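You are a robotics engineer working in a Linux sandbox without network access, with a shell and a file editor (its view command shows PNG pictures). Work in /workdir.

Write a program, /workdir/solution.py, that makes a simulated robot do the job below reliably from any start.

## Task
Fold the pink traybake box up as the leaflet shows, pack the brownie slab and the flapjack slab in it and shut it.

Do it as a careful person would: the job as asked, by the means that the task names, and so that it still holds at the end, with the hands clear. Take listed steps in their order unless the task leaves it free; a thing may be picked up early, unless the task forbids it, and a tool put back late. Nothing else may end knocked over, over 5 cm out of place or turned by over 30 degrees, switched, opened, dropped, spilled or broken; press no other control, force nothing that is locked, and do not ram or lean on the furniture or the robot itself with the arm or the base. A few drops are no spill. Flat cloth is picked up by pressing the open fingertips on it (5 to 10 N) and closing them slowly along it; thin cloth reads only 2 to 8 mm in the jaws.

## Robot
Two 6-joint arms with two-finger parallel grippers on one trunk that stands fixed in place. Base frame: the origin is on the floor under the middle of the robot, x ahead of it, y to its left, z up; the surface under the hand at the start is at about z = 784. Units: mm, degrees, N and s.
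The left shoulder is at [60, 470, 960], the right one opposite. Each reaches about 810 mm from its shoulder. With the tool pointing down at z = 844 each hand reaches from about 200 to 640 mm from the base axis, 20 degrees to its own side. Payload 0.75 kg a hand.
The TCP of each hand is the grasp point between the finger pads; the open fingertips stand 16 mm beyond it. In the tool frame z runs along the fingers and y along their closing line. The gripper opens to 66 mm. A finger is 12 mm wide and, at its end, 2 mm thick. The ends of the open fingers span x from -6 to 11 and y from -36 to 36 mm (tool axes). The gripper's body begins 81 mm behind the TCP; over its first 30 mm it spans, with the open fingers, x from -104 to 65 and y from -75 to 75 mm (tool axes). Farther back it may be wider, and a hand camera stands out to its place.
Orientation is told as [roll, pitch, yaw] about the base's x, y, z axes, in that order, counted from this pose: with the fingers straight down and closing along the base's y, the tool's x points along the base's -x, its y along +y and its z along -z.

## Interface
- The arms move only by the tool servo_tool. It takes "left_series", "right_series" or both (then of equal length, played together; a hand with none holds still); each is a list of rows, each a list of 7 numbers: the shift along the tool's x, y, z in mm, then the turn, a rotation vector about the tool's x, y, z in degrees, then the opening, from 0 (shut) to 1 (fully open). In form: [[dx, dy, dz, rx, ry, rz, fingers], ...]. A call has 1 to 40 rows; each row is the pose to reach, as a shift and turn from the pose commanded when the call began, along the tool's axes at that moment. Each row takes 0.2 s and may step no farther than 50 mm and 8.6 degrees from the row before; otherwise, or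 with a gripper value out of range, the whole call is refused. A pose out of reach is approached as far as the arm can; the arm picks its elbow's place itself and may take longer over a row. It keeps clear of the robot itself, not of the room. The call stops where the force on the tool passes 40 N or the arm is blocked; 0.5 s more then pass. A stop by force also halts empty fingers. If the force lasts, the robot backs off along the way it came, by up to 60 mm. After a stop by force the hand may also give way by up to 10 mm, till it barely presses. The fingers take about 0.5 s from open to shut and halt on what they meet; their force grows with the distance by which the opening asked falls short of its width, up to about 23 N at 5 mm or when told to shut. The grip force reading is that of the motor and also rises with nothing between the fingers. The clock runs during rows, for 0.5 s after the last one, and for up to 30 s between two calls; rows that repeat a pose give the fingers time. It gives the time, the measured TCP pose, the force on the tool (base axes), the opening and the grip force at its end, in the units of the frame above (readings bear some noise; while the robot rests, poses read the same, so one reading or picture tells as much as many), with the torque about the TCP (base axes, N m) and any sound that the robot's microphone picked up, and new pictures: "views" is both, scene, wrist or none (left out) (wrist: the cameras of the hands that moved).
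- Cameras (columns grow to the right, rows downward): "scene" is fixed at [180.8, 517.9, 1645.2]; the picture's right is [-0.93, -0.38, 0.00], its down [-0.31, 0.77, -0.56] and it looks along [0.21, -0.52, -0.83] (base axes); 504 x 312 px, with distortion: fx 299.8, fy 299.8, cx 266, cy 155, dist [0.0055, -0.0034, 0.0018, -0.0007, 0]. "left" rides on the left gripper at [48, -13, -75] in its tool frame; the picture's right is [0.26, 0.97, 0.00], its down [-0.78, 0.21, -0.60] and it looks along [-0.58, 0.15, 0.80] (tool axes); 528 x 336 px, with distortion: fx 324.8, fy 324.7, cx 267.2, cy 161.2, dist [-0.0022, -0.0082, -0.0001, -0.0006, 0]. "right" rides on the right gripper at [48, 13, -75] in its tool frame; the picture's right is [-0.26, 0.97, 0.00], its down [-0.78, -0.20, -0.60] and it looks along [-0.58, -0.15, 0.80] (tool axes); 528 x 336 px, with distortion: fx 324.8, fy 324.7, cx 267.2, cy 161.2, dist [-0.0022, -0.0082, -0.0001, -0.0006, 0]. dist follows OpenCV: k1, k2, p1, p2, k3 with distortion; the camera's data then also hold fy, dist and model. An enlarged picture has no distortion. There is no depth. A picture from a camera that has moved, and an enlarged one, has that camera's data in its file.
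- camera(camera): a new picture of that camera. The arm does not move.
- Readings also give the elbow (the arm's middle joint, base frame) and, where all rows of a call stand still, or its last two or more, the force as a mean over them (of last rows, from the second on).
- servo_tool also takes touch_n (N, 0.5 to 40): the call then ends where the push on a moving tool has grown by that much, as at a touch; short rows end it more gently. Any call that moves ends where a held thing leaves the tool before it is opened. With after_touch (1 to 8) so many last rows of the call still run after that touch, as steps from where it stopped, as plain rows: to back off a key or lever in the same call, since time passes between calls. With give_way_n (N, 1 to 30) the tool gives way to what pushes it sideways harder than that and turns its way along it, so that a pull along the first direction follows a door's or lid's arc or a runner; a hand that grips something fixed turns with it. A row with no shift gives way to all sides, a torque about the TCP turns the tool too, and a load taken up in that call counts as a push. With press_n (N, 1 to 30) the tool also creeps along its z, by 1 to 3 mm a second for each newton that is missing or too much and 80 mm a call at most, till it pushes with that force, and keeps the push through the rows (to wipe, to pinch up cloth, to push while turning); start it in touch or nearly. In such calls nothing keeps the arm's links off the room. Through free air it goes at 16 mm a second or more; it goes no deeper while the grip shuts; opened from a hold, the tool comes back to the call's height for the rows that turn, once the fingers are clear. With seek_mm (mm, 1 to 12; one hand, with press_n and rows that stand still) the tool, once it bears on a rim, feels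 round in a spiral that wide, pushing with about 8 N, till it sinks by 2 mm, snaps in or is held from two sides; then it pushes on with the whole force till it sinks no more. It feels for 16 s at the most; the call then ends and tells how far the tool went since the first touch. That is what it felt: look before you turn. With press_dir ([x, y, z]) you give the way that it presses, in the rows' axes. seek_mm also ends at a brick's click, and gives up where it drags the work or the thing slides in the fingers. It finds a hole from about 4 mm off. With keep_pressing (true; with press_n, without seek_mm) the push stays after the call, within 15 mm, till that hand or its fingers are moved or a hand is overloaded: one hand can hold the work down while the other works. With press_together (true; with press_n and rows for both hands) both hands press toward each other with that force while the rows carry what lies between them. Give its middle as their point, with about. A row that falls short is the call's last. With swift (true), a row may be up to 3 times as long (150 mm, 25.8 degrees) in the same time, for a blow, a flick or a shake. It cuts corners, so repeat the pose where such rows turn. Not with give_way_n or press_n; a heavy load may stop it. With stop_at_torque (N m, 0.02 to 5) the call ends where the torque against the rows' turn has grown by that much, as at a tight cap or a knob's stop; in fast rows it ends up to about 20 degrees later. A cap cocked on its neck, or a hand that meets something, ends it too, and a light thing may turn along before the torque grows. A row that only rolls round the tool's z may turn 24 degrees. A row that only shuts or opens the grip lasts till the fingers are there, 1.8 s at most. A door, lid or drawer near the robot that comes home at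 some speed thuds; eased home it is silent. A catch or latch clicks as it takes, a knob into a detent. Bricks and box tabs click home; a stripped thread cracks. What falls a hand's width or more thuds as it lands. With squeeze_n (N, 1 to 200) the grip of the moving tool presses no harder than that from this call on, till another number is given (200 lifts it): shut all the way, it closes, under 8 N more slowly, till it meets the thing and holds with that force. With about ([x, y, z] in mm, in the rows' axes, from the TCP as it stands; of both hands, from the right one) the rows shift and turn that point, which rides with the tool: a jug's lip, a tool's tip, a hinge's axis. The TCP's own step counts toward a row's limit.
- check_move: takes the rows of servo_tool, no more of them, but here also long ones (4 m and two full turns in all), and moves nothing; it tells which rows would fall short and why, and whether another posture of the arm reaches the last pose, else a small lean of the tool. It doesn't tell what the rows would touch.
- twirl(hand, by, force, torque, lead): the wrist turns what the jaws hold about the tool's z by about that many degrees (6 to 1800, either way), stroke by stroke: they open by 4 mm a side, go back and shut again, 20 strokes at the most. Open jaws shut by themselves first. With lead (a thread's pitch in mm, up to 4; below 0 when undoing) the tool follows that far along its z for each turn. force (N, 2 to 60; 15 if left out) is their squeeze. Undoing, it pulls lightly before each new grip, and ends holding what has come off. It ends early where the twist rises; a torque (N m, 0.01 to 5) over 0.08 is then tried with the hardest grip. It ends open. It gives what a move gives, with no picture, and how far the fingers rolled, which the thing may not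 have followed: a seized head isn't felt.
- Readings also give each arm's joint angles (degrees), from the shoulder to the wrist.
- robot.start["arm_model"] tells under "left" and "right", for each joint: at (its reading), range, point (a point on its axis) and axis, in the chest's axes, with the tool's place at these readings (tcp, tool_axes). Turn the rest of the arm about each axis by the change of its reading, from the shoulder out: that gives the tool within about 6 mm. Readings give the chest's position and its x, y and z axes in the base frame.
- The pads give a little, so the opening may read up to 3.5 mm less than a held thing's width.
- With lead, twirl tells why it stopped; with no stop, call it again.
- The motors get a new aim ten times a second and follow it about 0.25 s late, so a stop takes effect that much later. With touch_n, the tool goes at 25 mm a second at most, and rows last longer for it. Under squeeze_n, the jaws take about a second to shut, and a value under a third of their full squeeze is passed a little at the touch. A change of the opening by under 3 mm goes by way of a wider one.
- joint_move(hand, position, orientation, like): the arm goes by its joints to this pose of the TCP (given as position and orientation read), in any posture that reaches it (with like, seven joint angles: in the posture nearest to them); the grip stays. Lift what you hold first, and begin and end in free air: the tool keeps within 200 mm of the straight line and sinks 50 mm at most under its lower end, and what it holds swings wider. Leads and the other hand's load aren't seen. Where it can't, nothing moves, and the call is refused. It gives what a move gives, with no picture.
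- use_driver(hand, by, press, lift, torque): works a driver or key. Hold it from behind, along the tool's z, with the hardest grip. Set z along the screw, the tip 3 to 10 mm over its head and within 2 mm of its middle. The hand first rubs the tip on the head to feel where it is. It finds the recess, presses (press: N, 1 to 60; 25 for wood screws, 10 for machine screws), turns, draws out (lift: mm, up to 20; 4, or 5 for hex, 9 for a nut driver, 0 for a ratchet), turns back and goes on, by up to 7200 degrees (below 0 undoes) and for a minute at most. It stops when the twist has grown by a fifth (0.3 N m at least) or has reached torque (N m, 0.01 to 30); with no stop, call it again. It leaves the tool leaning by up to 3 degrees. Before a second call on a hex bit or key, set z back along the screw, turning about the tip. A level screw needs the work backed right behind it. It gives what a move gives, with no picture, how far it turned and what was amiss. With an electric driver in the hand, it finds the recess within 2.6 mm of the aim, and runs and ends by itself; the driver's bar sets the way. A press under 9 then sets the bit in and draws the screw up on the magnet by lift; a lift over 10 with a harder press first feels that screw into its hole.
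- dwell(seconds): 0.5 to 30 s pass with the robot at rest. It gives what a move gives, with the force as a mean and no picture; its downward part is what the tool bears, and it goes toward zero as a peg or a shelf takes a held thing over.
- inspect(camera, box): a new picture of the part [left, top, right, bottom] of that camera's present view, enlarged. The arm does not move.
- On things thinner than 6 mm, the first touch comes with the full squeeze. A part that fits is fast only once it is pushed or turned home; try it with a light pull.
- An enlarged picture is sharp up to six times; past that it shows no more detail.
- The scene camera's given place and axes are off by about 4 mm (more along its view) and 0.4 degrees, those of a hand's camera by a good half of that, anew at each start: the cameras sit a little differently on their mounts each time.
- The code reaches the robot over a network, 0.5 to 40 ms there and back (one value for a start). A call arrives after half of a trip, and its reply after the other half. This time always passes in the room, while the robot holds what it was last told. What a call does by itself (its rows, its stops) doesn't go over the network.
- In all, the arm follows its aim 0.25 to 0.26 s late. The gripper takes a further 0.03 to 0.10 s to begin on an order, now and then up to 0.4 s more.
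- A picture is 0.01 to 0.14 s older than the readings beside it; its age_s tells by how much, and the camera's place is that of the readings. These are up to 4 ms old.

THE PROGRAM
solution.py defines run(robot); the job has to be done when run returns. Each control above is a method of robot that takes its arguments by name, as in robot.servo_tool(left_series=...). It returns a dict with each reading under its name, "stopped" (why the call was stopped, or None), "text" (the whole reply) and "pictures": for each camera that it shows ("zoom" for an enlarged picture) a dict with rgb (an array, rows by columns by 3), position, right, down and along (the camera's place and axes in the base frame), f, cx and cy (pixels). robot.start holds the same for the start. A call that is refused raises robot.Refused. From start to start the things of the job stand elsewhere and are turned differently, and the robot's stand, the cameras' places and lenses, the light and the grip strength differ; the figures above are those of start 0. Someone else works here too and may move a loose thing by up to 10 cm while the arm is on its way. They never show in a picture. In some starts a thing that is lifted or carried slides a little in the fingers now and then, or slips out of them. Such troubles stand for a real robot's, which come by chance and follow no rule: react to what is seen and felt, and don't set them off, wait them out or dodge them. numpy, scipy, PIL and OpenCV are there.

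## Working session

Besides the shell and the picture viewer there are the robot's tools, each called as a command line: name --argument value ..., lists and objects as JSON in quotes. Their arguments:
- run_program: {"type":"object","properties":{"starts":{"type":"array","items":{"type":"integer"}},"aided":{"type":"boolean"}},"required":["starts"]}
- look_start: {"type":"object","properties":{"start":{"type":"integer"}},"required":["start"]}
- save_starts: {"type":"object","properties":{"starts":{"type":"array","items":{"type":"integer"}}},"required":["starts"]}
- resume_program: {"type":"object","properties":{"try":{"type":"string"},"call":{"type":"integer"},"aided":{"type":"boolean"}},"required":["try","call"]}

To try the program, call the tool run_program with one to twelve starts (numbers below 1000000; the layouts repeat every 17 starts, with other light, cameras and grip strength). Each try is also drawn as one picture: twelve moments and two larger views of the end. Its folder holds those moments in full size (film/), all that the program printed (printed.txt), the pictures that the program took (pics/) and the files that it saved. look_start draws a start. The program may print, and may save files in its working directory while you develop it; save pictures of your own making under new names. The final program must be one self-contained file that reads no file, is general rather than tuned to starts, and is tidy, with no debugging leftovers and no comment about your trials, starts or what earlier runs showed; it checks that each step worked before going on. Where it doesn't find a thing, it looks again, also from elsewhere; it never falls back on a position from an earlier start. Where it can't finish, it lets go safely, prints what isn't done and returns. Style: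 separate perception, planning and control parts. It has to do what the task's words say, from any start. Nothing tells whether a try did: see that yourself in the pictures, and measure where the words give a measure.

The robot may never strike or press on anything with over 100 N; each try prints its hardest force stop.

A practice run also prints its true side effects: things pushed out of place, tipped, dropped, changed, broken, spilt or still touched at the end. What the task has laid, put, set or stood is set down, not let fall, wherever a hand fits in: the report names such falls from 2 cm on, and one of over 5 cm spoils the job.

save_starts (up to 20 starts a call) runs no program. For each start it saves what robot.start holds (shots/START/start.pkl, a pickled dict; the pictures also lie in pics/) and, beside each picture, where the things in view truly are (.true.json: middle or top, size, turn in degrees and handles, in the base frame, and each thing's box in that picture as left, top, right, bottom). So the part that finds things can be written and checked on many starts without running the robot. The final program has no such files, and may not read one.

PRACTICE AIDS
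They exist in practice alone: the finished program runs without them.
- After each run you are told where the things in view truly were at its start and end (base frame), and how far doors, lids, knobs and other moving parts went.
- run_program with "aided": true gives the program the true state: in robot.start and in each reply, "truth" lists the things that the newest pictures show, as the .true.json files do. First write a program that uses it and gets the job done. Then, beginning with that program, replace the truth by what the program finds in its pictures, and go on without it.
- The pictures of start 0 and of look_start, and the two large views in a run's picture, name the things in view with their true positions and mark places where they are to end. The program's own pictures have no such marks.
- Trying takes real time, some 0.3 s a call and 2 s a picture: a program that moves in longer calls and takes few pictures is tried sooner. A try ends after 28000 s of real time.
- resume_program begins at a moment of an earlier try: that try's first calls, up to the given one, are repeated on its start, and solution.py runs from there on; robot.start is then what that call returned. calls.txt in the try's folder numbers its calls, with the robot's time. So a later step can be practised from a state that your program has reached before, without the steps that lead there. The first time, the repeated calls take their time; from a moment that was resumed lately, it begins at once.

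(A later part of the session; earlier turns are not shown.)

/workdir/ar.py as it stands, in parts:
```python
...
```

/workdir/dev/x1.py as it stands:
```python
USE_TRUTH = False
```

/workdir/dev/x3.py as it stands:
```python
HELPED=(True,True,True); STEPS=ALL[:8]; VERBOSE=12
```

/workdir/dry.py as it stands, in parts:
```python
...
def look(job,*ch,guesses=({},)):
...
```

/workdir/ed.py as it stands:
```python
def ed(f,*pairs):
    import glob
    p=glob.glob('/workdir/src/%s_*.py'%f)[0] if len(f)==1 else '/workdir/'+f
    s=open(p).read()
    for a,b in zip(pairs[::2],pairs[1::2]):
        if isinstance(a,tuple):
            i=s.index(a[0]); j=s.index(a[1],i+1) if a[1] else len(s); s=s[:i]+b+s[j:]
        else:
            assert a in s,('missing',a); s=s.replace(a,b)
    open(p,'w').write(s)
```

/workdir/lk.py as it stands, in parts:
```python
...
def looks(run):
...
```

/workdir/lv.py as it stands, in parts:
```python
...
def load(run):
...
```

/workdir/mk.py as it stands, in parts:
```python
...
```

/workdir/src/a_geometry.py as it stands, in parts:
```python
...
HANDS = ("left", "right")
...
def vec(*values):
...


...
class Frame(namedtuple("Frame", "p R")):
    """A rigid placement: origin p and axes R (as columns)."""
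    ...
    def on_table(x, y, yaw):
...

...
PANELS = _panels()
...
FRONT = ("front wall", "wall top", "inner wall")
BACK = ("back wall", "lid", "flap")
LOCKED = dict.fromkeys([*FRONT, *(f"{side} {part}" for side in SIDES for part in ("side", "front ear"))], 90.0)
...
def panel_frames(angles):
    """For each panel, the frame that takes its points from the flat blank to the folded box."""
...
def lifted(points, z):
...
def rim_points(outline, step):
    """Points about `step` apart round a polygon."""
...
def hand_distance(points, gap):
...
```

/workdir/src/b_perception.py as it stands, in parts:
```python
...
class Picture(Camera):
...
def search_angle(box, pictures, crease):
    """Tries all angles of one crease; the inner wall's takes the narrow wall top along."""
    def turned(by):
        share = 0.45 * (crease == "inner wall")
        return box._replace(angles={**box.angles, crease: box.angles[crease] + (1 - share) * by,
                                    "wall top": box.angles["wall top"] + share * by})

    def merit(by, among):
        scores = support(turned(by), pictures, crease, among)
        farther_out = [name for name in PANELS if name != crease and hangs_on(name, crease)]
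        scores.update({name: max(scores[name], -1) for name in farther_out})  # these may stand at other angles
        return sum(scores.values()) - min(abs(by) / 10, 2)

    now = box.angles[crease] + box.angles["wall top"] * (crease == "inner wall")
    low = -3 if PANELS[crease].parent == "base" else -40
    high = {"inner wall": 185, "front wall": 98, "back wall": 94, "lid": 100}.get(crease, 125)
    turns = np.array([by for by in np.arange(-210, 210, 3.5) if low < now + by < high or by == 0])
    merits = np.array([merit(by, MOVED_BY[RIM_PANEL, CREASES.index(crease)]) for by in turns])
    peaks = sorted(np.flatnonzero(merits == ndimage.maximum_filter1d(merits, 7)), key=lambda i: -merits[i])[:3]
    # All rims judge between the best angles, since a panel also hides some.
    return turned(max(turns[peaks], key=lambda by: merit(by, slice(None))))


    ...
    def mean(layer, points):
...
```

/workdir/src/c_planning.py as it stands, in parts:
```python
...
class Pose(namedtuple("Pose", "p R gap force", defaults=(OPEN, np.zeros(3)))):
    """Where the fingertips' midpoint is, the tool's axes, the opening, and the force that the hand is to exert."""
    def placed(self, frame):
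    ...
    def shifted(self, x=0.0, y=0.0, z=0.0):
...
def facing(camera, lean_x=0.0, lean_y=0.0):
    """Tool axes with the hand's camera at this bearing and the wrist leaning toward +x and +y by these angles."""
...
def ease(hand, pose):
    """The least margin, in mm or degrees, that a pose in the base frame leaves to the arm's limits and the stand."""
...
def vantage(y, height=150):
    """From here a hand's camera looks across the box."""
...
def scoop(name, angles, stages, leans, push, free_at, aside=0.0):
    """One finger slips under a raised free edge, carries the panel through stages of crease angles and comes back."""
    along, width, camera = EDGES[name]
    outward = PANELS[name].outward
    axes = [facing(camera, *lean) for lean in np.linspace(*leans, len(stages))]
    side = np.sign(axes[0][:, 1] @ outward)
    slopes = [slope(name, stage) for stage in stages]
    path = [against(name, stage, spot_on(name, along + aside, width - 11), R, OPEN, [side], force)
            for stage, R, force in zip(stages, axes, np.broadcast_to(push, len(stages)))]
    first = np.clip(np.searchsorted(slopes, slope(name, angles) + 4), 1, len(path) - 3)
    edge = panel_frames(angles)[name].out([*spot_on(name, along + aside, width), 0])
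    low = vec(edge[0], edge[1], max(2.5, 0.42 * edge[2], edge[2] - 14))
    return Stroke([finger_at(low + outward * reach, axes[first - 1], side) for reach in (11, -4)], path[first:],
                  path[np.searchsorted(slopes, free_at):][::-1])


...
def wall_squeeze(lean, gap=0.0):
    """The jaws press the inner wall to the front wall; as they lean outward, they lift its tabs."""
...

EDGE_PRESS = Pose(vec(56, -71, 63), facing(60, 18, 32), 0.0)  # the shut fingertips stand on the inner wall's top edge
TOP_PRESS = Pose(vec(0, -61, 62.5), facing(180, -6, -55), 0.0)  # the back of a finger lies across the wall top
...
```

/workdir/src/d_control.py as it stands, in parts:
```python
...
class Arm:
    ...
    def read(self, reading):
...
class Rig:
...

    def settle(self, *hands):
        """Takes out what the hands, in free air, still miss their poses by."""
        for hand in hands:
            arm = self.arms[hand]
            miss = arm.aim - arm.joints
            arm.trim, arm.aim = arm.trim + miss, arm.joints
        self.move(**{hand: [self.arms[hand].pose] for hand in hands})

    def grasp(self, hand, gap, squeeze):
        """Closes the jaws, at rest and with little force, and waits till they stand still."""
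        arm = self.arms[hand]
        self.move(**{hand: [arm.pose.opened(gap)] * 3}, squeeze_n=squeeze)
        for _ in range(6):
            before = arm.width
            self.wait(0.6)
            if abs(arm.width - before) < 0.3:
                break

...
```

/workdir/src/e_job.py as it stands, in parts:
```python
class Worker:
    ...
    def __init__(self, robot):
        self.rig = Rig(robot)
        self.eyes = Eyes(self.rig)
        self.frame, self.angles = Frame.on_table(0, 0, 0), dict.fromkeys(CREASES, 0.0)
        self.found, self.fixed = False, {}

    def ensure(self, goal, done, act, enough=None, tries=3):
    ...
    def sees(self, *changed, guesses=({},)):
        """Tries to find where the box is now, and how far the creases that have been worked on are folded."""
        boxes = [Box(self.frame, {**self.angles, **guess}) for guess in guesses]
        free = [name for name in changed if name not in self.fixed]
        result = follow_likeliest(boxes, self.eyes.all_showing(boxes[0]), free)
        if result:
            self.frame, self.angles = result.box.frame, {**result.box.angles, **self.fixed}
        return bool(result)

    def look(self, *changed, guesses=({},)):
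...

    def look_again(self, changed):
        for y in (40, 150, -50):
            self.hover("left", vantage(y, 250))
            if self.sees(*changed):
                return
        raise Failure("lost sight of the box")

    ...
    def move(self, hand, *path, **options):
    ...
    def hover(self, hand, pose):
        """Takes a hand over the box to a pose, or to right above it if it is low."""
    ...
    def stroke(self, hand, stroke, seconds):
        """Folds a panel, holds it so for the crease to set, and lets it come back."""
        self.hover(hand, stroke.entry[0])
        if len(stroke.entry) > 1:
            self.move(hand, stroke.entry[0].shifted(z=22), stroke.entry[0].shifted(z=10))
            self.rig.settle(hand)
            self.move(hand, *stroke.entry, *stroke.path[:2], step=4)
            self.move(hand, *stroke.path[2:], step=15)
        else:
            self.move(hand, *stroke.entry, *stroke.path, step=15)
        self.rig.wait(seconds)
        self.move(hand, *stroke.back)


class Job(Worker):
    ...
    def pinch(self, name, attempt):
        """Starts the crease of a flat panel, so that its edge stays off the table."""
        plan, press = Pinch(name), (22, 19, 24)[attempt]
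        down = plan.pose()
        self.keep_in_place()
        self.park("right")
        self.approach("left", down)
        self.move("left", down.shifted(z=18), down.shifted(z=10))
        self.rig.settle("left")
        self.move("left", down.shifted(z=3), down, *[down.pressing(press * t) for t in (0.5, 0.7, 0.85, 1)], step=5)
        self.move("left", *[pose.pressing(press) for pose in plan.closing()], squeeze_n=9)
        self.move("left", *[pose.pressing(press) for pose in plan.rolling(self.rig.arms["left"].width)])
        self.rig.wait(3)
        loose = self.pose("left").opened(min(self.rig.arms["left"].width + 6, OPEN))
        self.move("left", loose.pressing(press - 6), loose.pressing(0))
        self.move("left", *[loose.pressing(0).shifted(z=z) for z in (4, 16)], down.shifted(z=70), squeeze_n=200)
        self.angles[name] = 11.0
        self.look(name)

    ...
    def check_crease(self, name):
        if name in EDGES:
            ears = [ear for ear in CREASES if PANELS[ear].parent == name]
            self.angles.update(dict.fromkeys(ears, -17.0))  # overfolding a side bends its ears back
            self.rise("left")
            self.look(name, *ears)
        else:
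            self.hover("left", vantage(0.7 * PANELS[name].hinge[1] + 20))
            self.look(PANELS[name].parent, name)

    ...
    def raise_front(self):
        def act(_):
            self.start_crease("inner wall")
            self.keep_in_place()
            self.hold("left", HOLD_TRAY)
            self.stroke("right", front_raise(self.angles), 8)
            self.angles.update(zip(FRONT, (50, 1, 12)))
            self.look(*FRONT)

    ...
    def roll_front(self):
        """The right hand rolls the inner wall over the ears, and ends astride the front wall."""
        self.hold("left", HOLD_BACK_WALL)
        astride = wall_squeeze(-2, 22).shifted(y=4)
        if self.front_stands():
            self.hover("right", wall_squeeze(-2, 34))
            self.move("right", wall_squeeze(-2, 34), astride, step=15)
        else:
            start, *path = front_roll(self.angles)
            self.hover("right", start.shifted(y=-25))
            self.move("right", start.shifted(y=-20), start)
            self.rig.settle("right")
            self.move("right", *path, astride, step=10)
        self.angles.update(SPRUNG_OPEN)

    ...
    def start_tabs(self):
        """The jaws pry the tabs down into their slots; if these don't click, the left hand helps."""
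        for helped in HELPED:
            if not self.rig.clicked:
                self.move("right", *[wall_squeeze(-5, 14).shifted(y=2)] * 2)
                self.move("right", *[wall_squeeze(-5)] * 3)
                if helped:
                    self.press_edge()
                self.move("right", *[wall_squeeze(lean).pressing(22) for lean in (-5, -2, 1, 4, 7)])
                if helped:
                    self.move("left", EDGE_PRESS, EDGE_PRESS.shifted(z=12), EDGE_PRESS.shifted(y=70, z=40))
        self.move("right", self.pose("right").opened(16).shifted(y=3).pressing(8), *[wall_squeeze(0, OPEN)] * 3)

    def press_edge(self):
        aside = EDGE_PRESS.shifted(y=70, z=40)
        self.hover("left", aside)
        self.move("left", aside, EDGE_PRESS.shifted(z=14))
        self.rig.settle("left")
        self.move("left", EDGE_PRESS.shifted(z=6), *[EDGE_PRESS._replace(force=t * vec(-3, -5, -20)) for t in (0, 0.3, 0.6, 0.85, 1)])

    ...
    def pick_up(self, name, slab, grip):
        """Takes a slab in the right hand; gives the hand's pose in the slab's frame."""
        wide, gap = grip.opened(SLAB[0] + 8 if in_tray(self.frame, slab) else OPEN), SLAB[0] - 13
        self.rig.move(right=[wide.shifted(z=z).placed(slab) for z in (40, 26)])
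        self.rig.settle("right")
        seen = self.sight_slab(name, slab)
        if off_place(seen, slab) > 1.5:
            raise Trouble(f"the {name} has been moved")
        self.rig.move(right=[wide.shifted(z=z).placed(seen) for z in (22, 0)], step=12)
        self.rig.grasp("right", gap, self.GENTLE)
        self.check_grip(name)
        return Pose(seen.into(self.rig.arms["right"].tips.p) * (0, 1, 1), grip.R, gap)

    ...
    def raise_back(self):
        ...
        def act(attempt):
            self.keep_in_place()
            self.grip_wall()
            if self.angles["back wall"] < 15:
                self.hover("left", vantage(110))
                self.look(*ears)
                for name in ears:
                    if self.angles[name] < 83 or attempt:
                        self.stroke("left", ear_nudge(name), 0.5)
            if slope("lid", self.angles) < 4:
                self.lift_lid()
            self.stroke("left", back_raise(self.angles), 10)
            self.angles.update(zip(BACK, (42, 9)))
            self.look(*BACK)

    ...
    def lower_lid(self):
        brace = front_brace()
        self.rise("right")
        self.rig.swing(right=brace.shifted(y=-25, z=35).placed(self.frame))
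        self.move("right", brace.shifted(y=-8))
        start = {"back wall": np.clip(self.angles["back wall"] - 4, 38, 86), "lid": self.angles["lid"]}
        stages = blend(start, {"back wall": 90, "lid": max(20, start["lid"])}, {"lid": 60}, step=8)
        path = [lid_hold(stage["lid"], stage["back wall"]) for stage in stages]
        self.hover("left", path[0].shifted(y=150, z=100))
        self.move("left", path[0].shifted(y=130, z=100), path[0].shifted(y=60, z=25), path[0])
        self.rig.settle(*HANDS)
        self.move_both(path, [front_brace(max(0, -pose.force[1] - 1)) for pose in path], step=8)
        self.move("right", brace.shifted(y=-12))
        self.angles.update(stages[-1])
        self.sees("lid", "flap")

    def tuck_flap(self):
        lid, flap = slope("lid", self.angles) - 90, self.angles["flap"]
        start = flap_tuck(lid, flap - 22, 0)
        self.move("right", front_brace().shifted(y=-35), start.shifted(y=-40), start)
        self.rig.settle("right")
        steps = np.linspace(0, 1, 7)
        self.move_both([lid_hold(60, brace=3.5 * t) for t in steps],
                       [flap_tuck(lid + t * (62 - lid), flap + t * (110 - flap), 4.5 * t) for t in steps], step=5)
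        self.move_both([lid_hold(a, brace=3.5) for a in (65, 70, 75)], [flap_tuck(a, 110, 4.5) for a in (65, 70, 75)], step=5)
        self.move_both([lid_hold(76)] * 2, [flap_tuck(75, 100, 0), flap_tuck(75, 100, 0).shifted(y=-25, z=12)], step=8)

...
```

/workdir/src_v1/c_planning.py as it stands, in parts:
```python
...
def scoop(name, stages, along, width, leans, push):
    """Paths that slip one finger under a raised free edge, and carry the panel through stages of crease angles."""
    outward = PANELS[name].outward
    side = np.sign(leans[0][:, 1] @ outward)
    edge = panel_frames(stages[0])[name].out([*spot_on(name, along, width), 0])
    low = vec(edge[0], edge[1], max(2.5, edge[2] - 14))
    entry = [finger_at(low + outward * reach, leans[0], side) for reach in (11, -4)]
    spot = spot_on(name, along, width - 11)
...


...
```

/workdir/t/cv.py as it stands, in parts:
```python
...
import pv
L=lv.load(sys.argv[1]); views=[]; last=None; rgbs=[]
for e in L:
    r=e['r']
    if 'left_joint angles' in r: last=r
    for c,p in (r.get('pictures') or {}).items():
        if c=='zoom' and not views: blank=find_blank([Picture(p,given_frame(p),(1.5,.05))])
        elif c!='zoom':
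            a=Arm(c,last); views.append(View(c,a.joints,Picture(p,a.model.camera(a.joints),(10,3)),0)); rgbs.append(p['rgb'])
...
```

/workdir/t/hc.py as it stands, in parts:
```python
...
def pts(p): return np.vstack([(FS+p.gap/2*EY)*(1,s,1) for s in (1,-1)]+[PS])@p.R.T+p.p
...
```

```bash
cd /workdir && cat rg.py; cat pv.py | head -20; nproc
```

```text
"""rg.py TAG RUN... : redo all logged looks (logged priors) -> t/rg_TAG.pkl ; rg.py -c A B compares"""
import sys,os; os.environ['OMP_NUM_THREADS']='1'; os.environ['OPENBLAS_NUM_THREADS']='1'
from lk import *
from multiprocessing import Pool
def one(run):
    out={}
    for n,k in looks(run).items():
        T=k['true']
        if not T: continue
        r=pv._likeliest(k.get('boxes',[k['box']]),pics(k),k['changed'])
        if not r: out[run,n]=None; continue
        b=r.box; d={c:b.angles[c]-T.angles[c] for c in CREASES}; d['inner wall']+=d.pop('wall top')
        out[run,n]=dict(at=k['at'].split('/')[-1],e=np.r_[(b.frame.p-T.frame.p)[:2],2*wrap(b.frame.yaw-T.frame.yaw)],d={c:d[c] for c in k['changed'] if c in d},t={c:T.angles[c] for c in k['changed']},q=r.matched.sum()/r.shown.sum(),m=r.matched.sum())
    return out
import pv; _follow=pv._follow
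def bad(v):
    if v is None: return 'LOST'
    return (' P%s'%v['e'] if np.abs(v['e']).max()>4.5 else '')+''.join(' %s%.0f%+.0f'%(short(c),v['t'][c],d) for c,d in v['d'].items() if abs(d)>(6 if v['t'][c]>-5 and c!='flap' else 12))
if __name__=='__main__':
    if sys.argv[1]=='-c':
        for tag in sys.argv[2:]:
            R=pickle.load(open('t/rg_%s.pkl'%tag,'rb')); V=[v for v in R.values() if v]
            print('##',tag,len(R),'rms',np.sqrt(np.mean([v['e']**2 for v in V],0)).round(2).tolist(),'ang med %.2f'%np.median([abs(d) for v in V for d in v['d'].values()]),'q %.3f'%np.mean([v['q'] for v in V]),'m %.1f'%np.mean([v['m'] for v in V]))
            print('; '.join('%s:%d %s%s'%(*k,v['at'][:7] if v else '',bad(v)) for k,v in R.items() if bad(v)))
    else:
        runs=[d[5:8].lstrip('0')+'_'+d.split('start')[1] for r in sys.argv[2:] for d in sorted(glob.glob('runs/%03d_start*'%int(r)))]
        R={}
        with Pool(2) as p:
            for o in p.map(one,runs,1): R.update(o)
        pickle.dump(R,open('t/rg_%s.pkl'%sys.argv[1],'wb'))
"""offline perception helpers"""
import sys,glob,time; sys.path.insert(0,'/workdir')
import lv
exec(''.join(open(f).read() for f in sorted(glob.glob('/workdir/src/*.py')))+open('/workdir/dev/harness.py').read())
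exec(open('/workdir/dev/cal.py').read())
def models(n): return {h:ArmModel(h,np.concatenate([CAL[n][h][k] for k in ('off','mt','mr','bt','br','flex','ln')])) for h in HANDS}
def draw(box,pic,rgb,s=1.5,layer=False,text=''):
    im=rgb if not layer else np.dstack([pic.pink*255,pic.pink*255,np.maximum(pic.pink*255,pic.hidden*120)]).astype('uint8')
    im=cv2.resize(im,None,fx=s,fy=s,interpolation=cv2.INTER_CUBIC)
    if box:
        r=visible_rims(box,pic); o,f,sh=find_rims(pic,r,2.5)
        for u,oo,ff,ss in zip(pic.project(r.points),o,f,sh):
            cv2.circle(im,tuple(((u+.5)*s-.5).round().astype(int)),1,(0,200,0) if ff>.25 and abs(oo)<1.3 else (255,0,0) if ss else (0,0,255),-1)
    cv2.putText(im,text,(3,14),0,.5,(255,255,0)); return im
2
```

```bash
cd /workdir && python3 - <<'E'
import sys; sys.path.insert(0,"/workdir")
from ed import ed
ed('rg.py','''    for n,k in looks(run).items():
        T=k['true']
''','''    last=None
    for n,k in looks(run).items():
        T=k['true']
        if os.environ.get('TWO') and last and k['changed']: k['boxes']=k.get('boxes',[k['box']])+[k['box']._replace(angles={**k['box'].angles,**{c:last.angles[c] for c in k['changed']}})]
        last=k['got'] or last
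        if not k['changed']: continue
''')
E
time python3 rg.py one 49 61 65 66 && python3 rg.py -c one
```

```text
## one 835 rms [0.68, 1.04, 0.2] ang med 0.40 q 0.897 m 375.5
49_39:607 lower_l FL86-15; 61_68:579 press_l FL85-24; 61_69:582 press_l FL85-24; 61_73:382 look_at FR52+43; 61_73:389 look_at FR47+40; 61_77:576 press_l FL85-24; 61_79:325 raise_f IW12+9; 61_81:657 press_l FL85-25; 61_82:603 press_l FL86-25; 65_100:218 check_c NBE-14+14; 65_100:377 lock_ta IW89-83; 65_100:465 pinch NW14-9; 65_101:375 lock_ta IW85-58; 65_101:615 press_l FL85-25; 65_102:214 check_c NBE-13+15; 65_102:356 lock_ta IW85-59; 65_103:376 lock_ta IW85-59; 65_104:268 check_c NS77+41 NFE86-97; 65_104:331 raise_f IW12+10; 65_104:371 lock_ta IW108-55; 65_104:390 lock_ta IW108-56; 65_105:364 lock_ta IW103-23; 65_105:383 lock_ta IW101-80; 65_106:356 lock_ta IW109-63; 65_106:375 lock_ta IW108-58; 65_106:591 press_l FL104-14; 65_107:365 lock_ta IW108-52; 65_107:384 lock_ta IW107-60; 65_109:355 lock_ta IW108-61; 65_109:374 lock_ta IW108-58; 65_109:599 press_l FL105-44; 65_110:367 lock_fr IW109-49 NFE90-84 FFE90-15; 65_110:385 lock_ta IW108-60; 65_111:353 lock_ta IW88-58; 66_104:344 look_at IW99-81; 66_104:353 look_at IW85-63; 66_105:363 look_at IW91-63; 66_106:356 look_at IW96-57; 66_106:371 look_at IW85-58; 66_107:304 check_c FS11+21 FFE0+119 FBE0-16; 66_107:315 check_c FS11+21 FFE0+121 FBE0-15; 66_107:326 check_c FS11+8 FFE0+113 FBE0-6; 66_110:227 check_c FFE0+111; 66_110:432 look_at IW99-55; 66_110:447 look_at IW87-45; 66_73:384 look_at IW84-38; 66_76:369 look_at IW87-62; 66_76:384 look_at IW84+9; 66_82:359 look_at IW99-51; 66_82:368 look_at IW85-86
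real	8m0.685s
user	15m41.336s
sys	0m3.160s
```

```bash
cd /workdir && time TWO=1 python3 rg.py two 49 61 65 66 && python3 rg.py -c two
```

```text
Still running in the background as job /tmp/bash_jobs.1000/8ea0c541a97e (pid 12552).
```

```bash
cd /workdir && sed -n '/== fold_sides/,/== right_sides/p' runs/066_start110/out.txt runs/065_start104/out.txt | cut -c1-150; grep -c "" /dev/null; for d in runs/06[156]_* runs/049_*; do awk -v d=$(basename $d) '/^== /{if(n)printf "%s ",$3-c; n=$2;c=$3} END{print d}' $d/out.txt; done
```

```text
== fold_sides 196 t346
  217 check_cr NS=87 NFE=-12 NBE=-12
  222 stroke l [-3 54 28] err [-13  -1 -10] w66
  227 check_cr (390 180 1.8) FFE=0(+111~2) FBE=0(-3~1)
  238 check_cr FS=89 FFE=-19 FBE=-19
== fold_ears 238 t460
  248 check_cr FS=78 FBE=87
  260 check_cr NS=82 NBE=87
  280 check_cr NS=76 NFE=82
  299 check_cr FS=74 FFE=86
== right_sides 299 t603
== fold_sides 195 t332
  216 check_cr NS=88 NFE=-13 NBE=-13
  226 check_cr FS=88 FFE=-13 FBE=-13
== fold_ears 226 t410
  236 check_cr FS=77 FBE=86
  248 check_cr NS=82 NBE=86
  268 check_cr ERR[ 3.2 -0.3 -0.2] NS=77(+41~1) NFE=86(-97~1) poor418/644
  280 check_cr NFE=86
  299 check_cr FFE=88
== right_sides 299 t590
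0
69 95 44 31 61 17 15 33 58 97 29 30 1 061_start68
76 90 44 31 61 17 15 31 61 97 29 30 1 061_start69
68 83 43 31 61 17 15 33 55 97 29 31 1 061_start71
75 89 44 31 61 17 15 57 64 061_start73
061_start74
71 84 43 31 61 17 15 63 62 96 29 30 1 061_start76
72 80 44 31 61 17 15 38 62 97 29 30 1 061_start77
72 85 44 31 61 17 15 36 61 97 29 31 1 061_start79
63 94 43 31 61 17 15 32 74 98 29 30 1 061_start80
72 79 44 31 61 17 15 54 128 97 29 30 1 061_start81
78 87 44 31 61 17 15 56 59 96 29 30 1 061_start82
73 75 44 31 61 17 15 34 60 96 29 30 1 061_start83
74 79 44 31 61 17 30 41 58 97 29 30 1 065_start100
69 85 44 41 61 17 15 43 84 97 29 30 1 065_start101
69 81 43 31 61 17 15 39 62 97 29 30 1 065_start102
76 93 44 31 61 17 15 39 57 97 29 31 1 065_start103
71 81 43 31 73 17 15 59 61 97 29 31 1 065_start104
68 89 43 31 61 17 15 59 91 065_start105
68 80 44 31 61 17 15 59 59 97 29 31 1 065_start106
75 82 44 31 61 17 15 59 065_start107
144 88 44 31 61 17 15 42 57 110 29 30 1 065_start108
70 77 44 31 61 17 15 59 59 96 39 31 1 065_start109
76 79 43 31 61 17 15 63 58 98 29 30 1 065_start110
72 78 44 31 61 17 15 35 58 97 29 31 1 065_start111
71 81 43 31 61 17 15 34 066_start104
68 89 43 31 61 17 15 54 066_start105
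68 80 44 31 61 17 15 55 066_start106
75 154 44 066_start107
76 76 44 42 61 17 15 116 066_start110
75 86 44 31 61 17 15 55 066_start73
71 88 43 31 61 17 15 58 066_start76
78 87 44 31 61 17 15 35 066_start82
141 88 44 31 61 17 15 28 99 97 29 32 8 049_start23
75 80 44 31 61 17 15 26 97 97 29 32 8 049_start25
76 90 44 31 61 17 15 27 106 109 29 31 8 049_start35
74 79 44 31 61 17 15 25 93 97 29 59 8 049_start39
71 80 44 31 61 17 15 26 107 97 29 31 8 049_start43
62 91 43 31 61 17 15 25 156 98 34 31 8 049_start46
69 78 44 41 61 17 15 25 104 100 39 31 8 049_start47
73 85 44 41 61 17 15 26 95 97 29 32 8 049_start49
```

```bash
cd /workdir && cat /tmp/bash_jobs.1000/8ea0c541a97e/stdout | tr ';' '\n' | grep -v -E "lock_ta|look_at IW" | tr '\n' ';'; echo; cat > t/sc2.py <<'E'
import sys; sys.path.insert(0,"/workdir")
import lv,glob,numpy as np
rows=[]
for d in sorted(sum([glob.glob('runs/%03d_*'%int(a)) for a in sys.argv[1:]],[])):
    r=d[5:8].lstrip('0')+'_'+d.split('start')[1]; L=[e for e in lv.load(r) if 'arms' in e]; cnt={}
    for i,e in enumerate(L[:-2]):
        if e['at'].endswith('stroke/settle'):
            A=[list(L[i+k]['arms'].values())[0] for k in (-1,0,1,2)]
            key=(e['tag'],int(np.sign(round(A[1]['p'][0]/80))))
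            rows.append((key,r,[a['e'][2] for a in A],A[2]['e'][0],A[3]['e']))
for key in sorted({r[0] for r in rows}):
    R=[r for r in rows if r[0]==key]; Z=np.array([r[2] for r in R])
    print(key,len(R),'z err mean',Z.mean(0).round(1),'sd',Z.std(0).round(1),'corr pre->entry %.2f'%np.polyfit(Z[:,0],Z[:,2],1)[0],'pre->post %.2f'%np.polyfit(Z[:,0],Z[:,1],1)[0])
    if key[0]=='fold_sides': print('    ',[(r[1],np.round(r[2]).astype(int).tolist()) for r in R if r[2][3]<-4 or r[2][2]>6])
E
python3 t/sc2.py 49 61 65 66
```

```text
## two 835 rms [0.68, 1.05, 0.2] ang med 0.40 q 0.901 m 377.5;49_23:682 press_l FL85+29; 49_25:604 press_l FL85-14; 49_39:607 lower_l FL86-15; 49_39:624 press_l FL86+28; 49_49:615 press_l FL85-14; 61_68:579 press_l FL85-24; 61_69:582 press_l FL85-24; 61_71:225 check_c FBE-14+14; 61_71:563 press_l FL85-26; 61_73:361 look_at FR52-10; 61_73:389 look_at FR47+40; 61_76:602 press_l FL85-24; 61_77:576 press_l FL85-24; 61_79:579 press_l FL85-24; 61_80:587 press_l FL86-20; 61_81:657 press_l FL85-25; 61_82:603 press_l FL86-25; 61_83:565 press_l FL87-23; 65_100:218 check_c NBE-14+13; 65_100:465 pinch NW14-9; 65_100:478 pinch FW14-6; 65_100:591 press_l FL87-25; 65_101:615 press_l FL85-25; 65_102:214 check_c NBE-13+15; 65_102:574 press_l FL86-22; 65_104:268 check_c NS77+47 NFE86-99; 65_104:608 press_l FL87-22; 65_106:591 press_l FL104-41; 65_108:668 press_l FL86-26; 65_109:599 press_l FL105-44; 65_110:367 lock_fr IW109-49 NFE90-84 FFE90-15; 65_111:568 press_l FL87-25; 66_107:315 check_c FS11+21 FFE0+121 FBE0-15; 66_107:326 check_c FS11+7 FFE0+112;
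('fold_lid_panels', -1) 28 z err mean [ 0.4 -0.1  1.9  0.1] sd [0.7 0.6 1.1 1.1] corr pre->entry -1.21 pre->post -0.39
('fold_lid_panels', 0) 28 z err mean [ 0.2 -0.3  2.8  0.1] sd [0.8 0.7 1.  0.9] corr pre->entry -0.98 pre->post -0.68
('fold_lid_panels', 1) 28 z err mean [-0.2 -0.1  4.3  0.7] sd [2.1 2.2 2.1 1.8] corr pre->entry -0.89 pre->post -0.46
('fold_sides', -1) 40 z err mean [ 0.3 -0.4 -0.4  3. ] sd [0.8 0.6 1.  0.8] corr pre->entry -1.03 pre->post -0.35
     []
('fold_sides', 1) 44 z err mean [-0.2  0.1  5.3  2.2] sd [1.6 2.2 2.5 4.2] corr pre->entry -1.00 pre->post -0.99
     [('49_23', [0, 1, 6, 4]), ('49_25', [-1, 1, 6, 4]), ('49_39', [-1, 1, 6, 4]), ('61_73', [-1, 1, 7, 3]), ('61_76', [-2, -1, 7, 3]), ('61_79', [-3, 1, 8, 5]), ('61_80', [-2, 3, 9, 5]), ('61_81', [0, -2, 6, 3]), ('65_100', [-2, 2, 8, 4]), ('65_102', [0, 0, 6, 4]), ('65_103', [0, 1, 6, 4]), ('65_104', [0, -1, 6, 4]), ('65_108', [-1, 3, 7, 4]), ('65_111', [-2, 1, 7, 4]), ('66_107', [-3, 2, 11, -10]), ('66_107', [2, 0, 2, -13]), ('66_107', [0, -1, 3, -9]), ('66_110', [-1, 2, 9, -10]), ('66_110', [-2, 1, 7, 5]), ('66_73', [1, 0, 6, 3]), ('66_76', [-2, 3, 8, 4])]
('raise_back', 0) 28 z err mean [ 0.2  0.   1.  -1.2] sd [0.7 0.5 1.  1.2] corr pre->entry -1.15 pre->post -0.25
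('raise_front', 0) 38 z err mean [-0.3  0.4  4.1  0.3] sd [0.8 1.1 1.6 1.5] corr pre->entry -1.46 pre->post -0.87
```

```bash
cd /workdir && cat > t/sc3.py <<'E'
import sys; sys.path.insert(0,"/workdir")
import lv,glob,numpy as np
np.set_printoptions(precision=1,suppress=True,linewidth=200)
rows={}
for d in sorted(sum([glob.glob('runs/%03d_*'%int(a)) for a in sys.argv[1:]],[])):
    r=d[5:8].lstrip('0')+'_'+d.split('start')[1]; L=[e for e in lv.load(r) if 'arms' in e]
    for i,e in enumerate(L[:-2]):
        if e['at'].endswith('/settle'):
            for h in e['arms']:
                pre=next(x['arms'][h] for x in L[i-1::-1] if h in x['arms']); post=next(x['arms'][h] for x in L[i+1:] if h in x['arms'])
                k=e['at'].split('/')[-2]+h[0]+(str(int(e['arms'][h]['p'][2]>55)) if 'carry' in e['at'] else '')
                rows.setdefault(k,[]).append((pre['e'],e['arms'][h]['e'],post['e'],(e['tag'],*np.round(e['arms'][h]['p'][:1]/60))))
for k,R in rows.items():
    A=np.array([r[:3] for r in R]); m=A.mean(0)
    for g in {r[3] for r in R}:
        s=[r[3]==g for r in R]; A[s]-=A[s].mean(0)
    print(k,len(R),'pre mean',m[0],'sd',A[:,0].std(0),'next sd',A[:,2].std(0),'slope',np.array([np.polyfit(A[:,0,j],A[:,2,j],1)[0] for j in range(3)]))
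E
python3 t/sc3.py 61 65 66
```

```text
pinchl 155 pre mean [-0.3  0.1 -0.2] sd [0.7 0.7 1. ] next sd [0.8 0.8 0.8] slope [-0.7 -0.6  0. ]
strokel 146 pre mean [-0.2  0.2  0.1] sd [0.8 0.7 1.2] next sd [1.2 1.1 1.4] slope [-0.8 -0.9 -1. ]
stroker 30 pre mean [ 0.1 -0.5 -0.4] sd [1.  0.9 0.9] next sd [0.9 1.2 1.6] slope [-0.6 -1.  -1.5]
roll_frontr 35 pre mean [-1.1 -0.3 -0.4] sd [1.3 0.8 1. ] next sd [2.6 0.9 3.6] slope [-0.8  0.1 -1.9]
pick_upr 48 pre mean [-0.5 -0.2 -0.4] sd [0.8 0.9 1.4] next sd [0.9 0.9 1.6] slope [-0.7 -0.6 -0.9]
carryr1 45 pre mean [-0.8  0.6  0.3] sd [1.  1.  2.6] next sd [1.1 1.  2.5] slope [-0.2 -0.5 -0.7]
carryr0 49 pre mean [ 0.5 -0.9 -1.5] sd [1.2 1.3 2.4] next sd [0.9 0.9 1.5] slope [-0.1 -0.2 -0.1]
lower_lidl 20 pre mean [-0.8 -0.4  0.5] sd [0.9 0.7 0.8] next sd [0.8 0.8 1.2] slope [-0.7 -0.6 -0.9]
lower_lidr 20 pre mean [-0.8 -0.3 -0. ] sd [1.  0.8 0.8] next sd [1.1 0.8 0.8] slope [-0.7 -0.8 -0.7]
tuck_flapr 20 pre mean [-0.4 -0.  -1.1] sd [1.3 1.  1. ] next sd [1.3 0.8 0.7] slope [-0.5 -0.3 -0.6]
press_tabs_homel 18 pre mean [-1.4 -0.8  1.1] sd [0.7 0.6 1.7] next sd [ 3.5  5.4 14.8] slope [ 0.7 -1.5  4.3]
press_edgel 9 pre mean [-0.7 -0.7  0.7] sd [1.7 1.  1.1] next sd [ 7.4  2.5 14. ] slope [-3.2  0.6  3. ]
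```

```bash
cd /workdir && python3 lk.py 65_104 268 -t
```

```text
268 fold_ears/fold/check_crease ['near side', 'near front ear'] (np.int64(418), np.float64(644.0))
   IW prior 8 got 12 true 10;   NS prior 83 got 118 true 77;   NFE prior 91 got -11 true 86;   NBE prior 86 got 86 true 86;   FS prior 76 got 75 true 77;   FFE prior -13 got -12 true -13;   FBE prior 87 got 82 true 86;
```

View /workdir/pics/m.png

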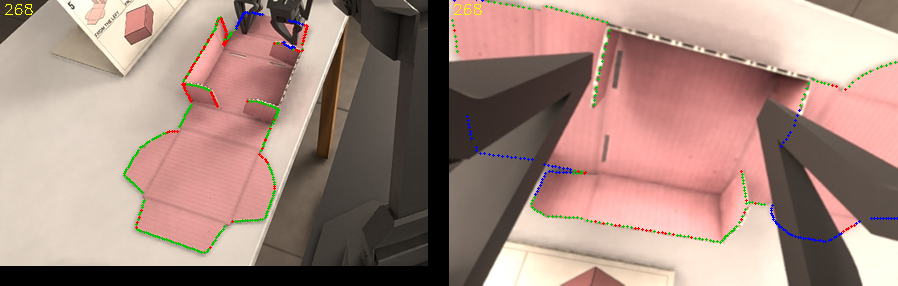

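```bash
cd /workdir
cat > t/e1.py <<'E'
import sys; sys.path.insert(0,"/workdir")
from ed import ed
ed('b','''    low = -3 if PANELS[crease].parent == "base" else -40
    high = {"inner wall": 185, "front wall": 98, "back wall": 94, "lid": 100}.get(crease, 125)
''','''    low, high = (-3, 98) if PANELS[crease].parent == "base" else (-40, 125)
    high = {"inner wall": 185, "back wall": 94, "lid": 100}.get(crease, high)
''')
ed('c','max(2.5, 0.42 * edge[2], edge[2] - 14)','max(2.5, edge[2] - 14)',
 'Pose(vec(56, -71, 63), facing(60, 18, 32), 0.0)','Pose(vec(56, -73.5, 64), facing(60, 16, 29), 0.0)')
ed('e',
'''        self.found, self.fixed = False, {}
''','''        self.found, self.fixed, self.last_seen = False, {}, {}
''',
'''            self.frame, self.angles = result.box.frame, {**result.box.angles, **self.fixed}
''','''            self.frame, self.angles = result.box.frame, {**result.box.angles, **self.fixed}
            self.last_seen = dict(self.angles)
''',
'''    def look_again(self, changed):
        for y in (40, 150, -50):
            self.hover("left", vantage(y, 250))
            if self.sees(*changed):
''','''    def look_whether_folded(self, *changed):
        self.look(*changed, guesses=({}, self.last_seen))

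    def look_again(self, changed):
        for y in (40, 150, -50):
            self.hover("left", vantage(y, 250))
            if self.sees(*changed, guesses=({}, self.last_seen)):
''',
'''            self.move(hand, stroke.entry[0].shifted(z=22), stroke.entry[0].shifted(z=10))
            self.rig.settle(hand)
''','''            self.move(hand, stroke.entry[0].shifted(z=22), stroke.entry[0].shifted(z=10))
''',
'''        self.move("left", down.shifted(z=18), down.shifted(z=10))
        self.rig.settle("left")
''','''        self.move("left", down.shifted(z=18), down.shifted(z=10))
''',
'''            self.look(name, *ears)''','''            self.look_whether_folded(name, *ears)''',
'''            self.look(PANELS[name].parent, name)''','''            self.look_whether_folded(PANELS[name].parent, name)''',
'''            self.angles.update(zip(FRONT, (50, 1, 12)))
            self.look(*FRONT)''','''            self.angles.update(zip(FRONT, (50, 1, 12)))
            self.look_whether_folded(*FRONT)''',
'''            self.angles.update(zip(BACK, (42, 9)))
            self.look(*BACK)''','''            self.angles.update(zip(BACK, (42, 9)))
            self.look_whether_folded(*BACK)''',
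'''            self.move("right", start.shifted(y=-20), start)
            self.rig.settle("right")
''','''            self.move("right", start.shifted(y=-20), start)
''',
'''        self.move("left", aside, EDGE_PRESS.shifted(z=14))
        self.rig.settle("left")
''','''        self.move("left", aside, EDGE_PRESS.shifted(z=14))
''',
'''        self.rig.move(right=[wide.shifted(z=z).placed(slab) for z in (40, 26)])
        self.rig.settle("right")
''','''        self.rig.move(right=[wide.shifted(z=z).placed(slab) for z in (40, 26, 26)])
''',
'''        self.rig.settle(*HANDS)
''','',
'''start.shifted(y=-40), start)
        self.rig.settle("right")
''','''start.shifted(y=-40), start)
''',
'for helped in HELPED:','for helped in (False, False, True, True):')
ed('d',('    def settle(self, *hands):','    def grasp('),'''    def settle(self, hand):
        """Takes out what a loaded hand, in free air, misses its pose by."""
        arm = self.arms[hand]
        arm.trim, arm.aim = arm.trim + arm.aim - arm.joints, arm.joints
        self.move(**{hand: [arm.pose]})

''')
E
python3 t/e1.py && grep -n "settle" src/*.py && python3 mk.py dev/x1.py && python3 dry.py 3 2>&1 | sed -n '/== lock_front/,/== pack/p;$p'; python3 ar.py 66_110 349 371
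```

```text
src/d_control.py:182:    def settle(self, hand):
src/e_job.py:503:        self.rig.settle("right")
src/e_job.py:510:        self.rig.settle("right")
== lock_front 0 t608
   lock_front/lock_tabs/close_wall r:NFE=-6
   lock_front/lock_tabs/start_tabs r:NFE=2
   lock_front/lock_tabs/start_tabs r:NFE=-2
   lock_front/lock_tabs/start_tabs r:NFE=-6
   lock_front/lock_tabs/start_tabs r:NFE=-3
   lock_front/lock_tabs/start_tabs r:NFE=-2
   lock_front/lock_tabs/start_tabs r:NFE=-6
   lock_front/lock_tabs/start_tabs r:NFE=-3
   lock_front/lock_tabs/start_tabs r:NFE=-2
   lock_tabs/start_tabs/press_edge l:FFE=2
   lock_front/lock_tabs/start_tabs r:NFE=-6
   lock_front/lock_tabs/start_tabs l:FFE=2
   lock_front/lock_tabs/start_tabs r:NFE=-3
== pack 0 t698
== end 0 t1054
349 t699 roll_front  r p(-11 -189 52) e(-4 1 -1) F(0 0 0) w50.3/50 g0.1 f(-2 -1 -0)  
350 t700 settle  r p(-5 -191 53) e(2 -2 -0) F(0 0 0) w50.3/50 g0.1 f(-2 -1 -1)  
351 t707 roll_front  r p(0 -66 40) e(8 2 13) F(0 0 0) w23.3/22 g6.3 f(0 2 4)  
352 t710 close_wall  r p(0 -72 39) e(8 -0 12) F(0 0 0) w8.5/0 g21.0 f(-2 -2 6)  
353 t711 start_tabs  r p(-1 -70 35) e(7 -0 8) F(0 0 0) w13.7/14 g2.3 f(0 2 2)  
354 t712 start_tabs  r p(-1 -72 34) e(7 -0 7) F(0 0 0) w8.9/0 g21.2 f(1 1 0)  
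355 t715 rise  l p(-1 105 104) e(-1 1 -1) F(0 0 0) w0.0/0 g16.1 f(-0 0 -2)  
356 t717 hover   w0.0/0 g16.8 f(-5 3 -0)  
357 t718 hover  l p(56 -2 108) e(0 -1 2) F(0 0 0) w0.0/0 g16.3 f(-1 0 0)  
358 t720 press_edge  l p(55 -72 78) e(-1 -1 1) F(0 0 0) w0.0/0 g16.4 f(-4 2 -2)  
359 t722 settle  l p(57 -70 75) e(1 1 -2) F(0 0 0) w0.0/0 g16.6 f(8 -6 -0)  
360 t724 press_edge  l p(45 -66 37) e(-11 5 -26) F(-3 -5 -20) w0.0/0 g16.4 f(4 2 2)  
361 t726 start_tabs  r p(-2 -74 24) e(6 -3 -3) F(0 0 -22) w9.2/0 g20.8 f(2 2 18)  
362 t729 start_tabs  l p(57 -1 101) e(1 0 -2) F(0 0 0) w0.0/0 g16.9 f(5 -3 -1)  
363 t731 start_tabs  r p(-5 -70 28) e(3 -1 1) F(0 0 0) w14.8/14 g1.6 f(0 0 -0)  
364 t732 start_tabs  r p(-4 -74 28) e(4 -2 1) F(0 0 0) w8.5/0 g19.4 f(-2 -3 -1)  
365 t734 rise  l p(57 -0 106) e(1 1 0) F(0 0 0) w0.0/0 g16.2 f(1 0 -1)  
366 t735 hover  l p(56 -1 106) e(0 0 0) F(0 0 0) w0.0/0 g16.0 f(-4 2 -2)  
367 t737 press_edge  l p(58 -71 78) e(2 0 1) F(0 0 0) w0.0/0 g16.6 f(6 -3 1)  
368 t738 settle  l p(54 -69 72) e(-2 2 -5) F(0 0 0) w0.0/0 g16.7 f(8 -5 -1)  
369 t740 press_edge  l p(40 -65 32) e(-16 6 -31) F(-3 -5 -20) w0.0/0 g16.3 f(7 -1 2)  
370 t742 start_tabs  r p(-12 -81 8) e(-4 -9 -19) F(0 0 -22) w10.7/0 g20.9 f(-2 -2 7)  
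371 t745 start_tabs  l p(55 -1 100) e(-1 -0 -3) F(0 0 0) w0.0/0 g16.4 f(2 -1 -0)  
```

```bash
cd /workdir && cat > t/hc2.py <<'E'
exec(open('/workdir/t/hc.py').read().split('out=[]')[0])
ang={**LOCKED,'near back ear':85,'far back ear':85}; F=panel_frames(ang)
W=np.vstack([F[n].out(lifted(rim_points(PANELS[n].outline,3),1.4)) for n in ('far side','far back ear','near back ear')])
W=np.vstack([W*(1,1,t) for t in (1,.85,.7,.55)])
out=[]
for x,cam,lx,ly in product((36,42,48),(180,170),(0,6),(58,62)):
    L=Pose(vec(x,-82,63),facing(cam,lx,ly),0.)
    c=min(hand_distance((pts(L.shifted(z=z))-r.p)@r.R,9).min() for z in (0,14,40) for r in [wall_squeeze(l).shifted(z=dz) for l in (-5,7) for dz in (0,-20)])
    e=min(ease('left',L.placed(Frame.on_table(397,y,0))) for y in (70,115))
    w=hand_distance((W-L.p)@L.R,0).min()
    out.append((round(min(c,w)),round(c),round(w),round(e),x,cam,lx,ly))
for o in sorted(out,reverse=True)[:8]: print(o)
E
python3 t/hc2.py
```

```text
(7, 7, 8, 22, 48, 180, 6, 58)
(5, 6, 5, 14, 48, 180, 6, 62)
(3, 3, 11, 22, 42, 180, 6, 58)
(3, 3, 8, 14, 42, 180, 6, 62)
(2, 2, 11, 24, 48, 180, 0, 58)
(1, 1, 8, 16, 48, 180, 0, 62)
(0, 0, 14, 22, 36, 180, 6, 58)
(0, 0, 14, 14, 36, 180, 6, 62)
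```

```bash
cd /workdir && python3 mk.py dev/x1.py && mkdir -p keep/r67 && cp src/*.py keep/r67/ && grep -c "last_seen" solution.py
```

```text
4
```

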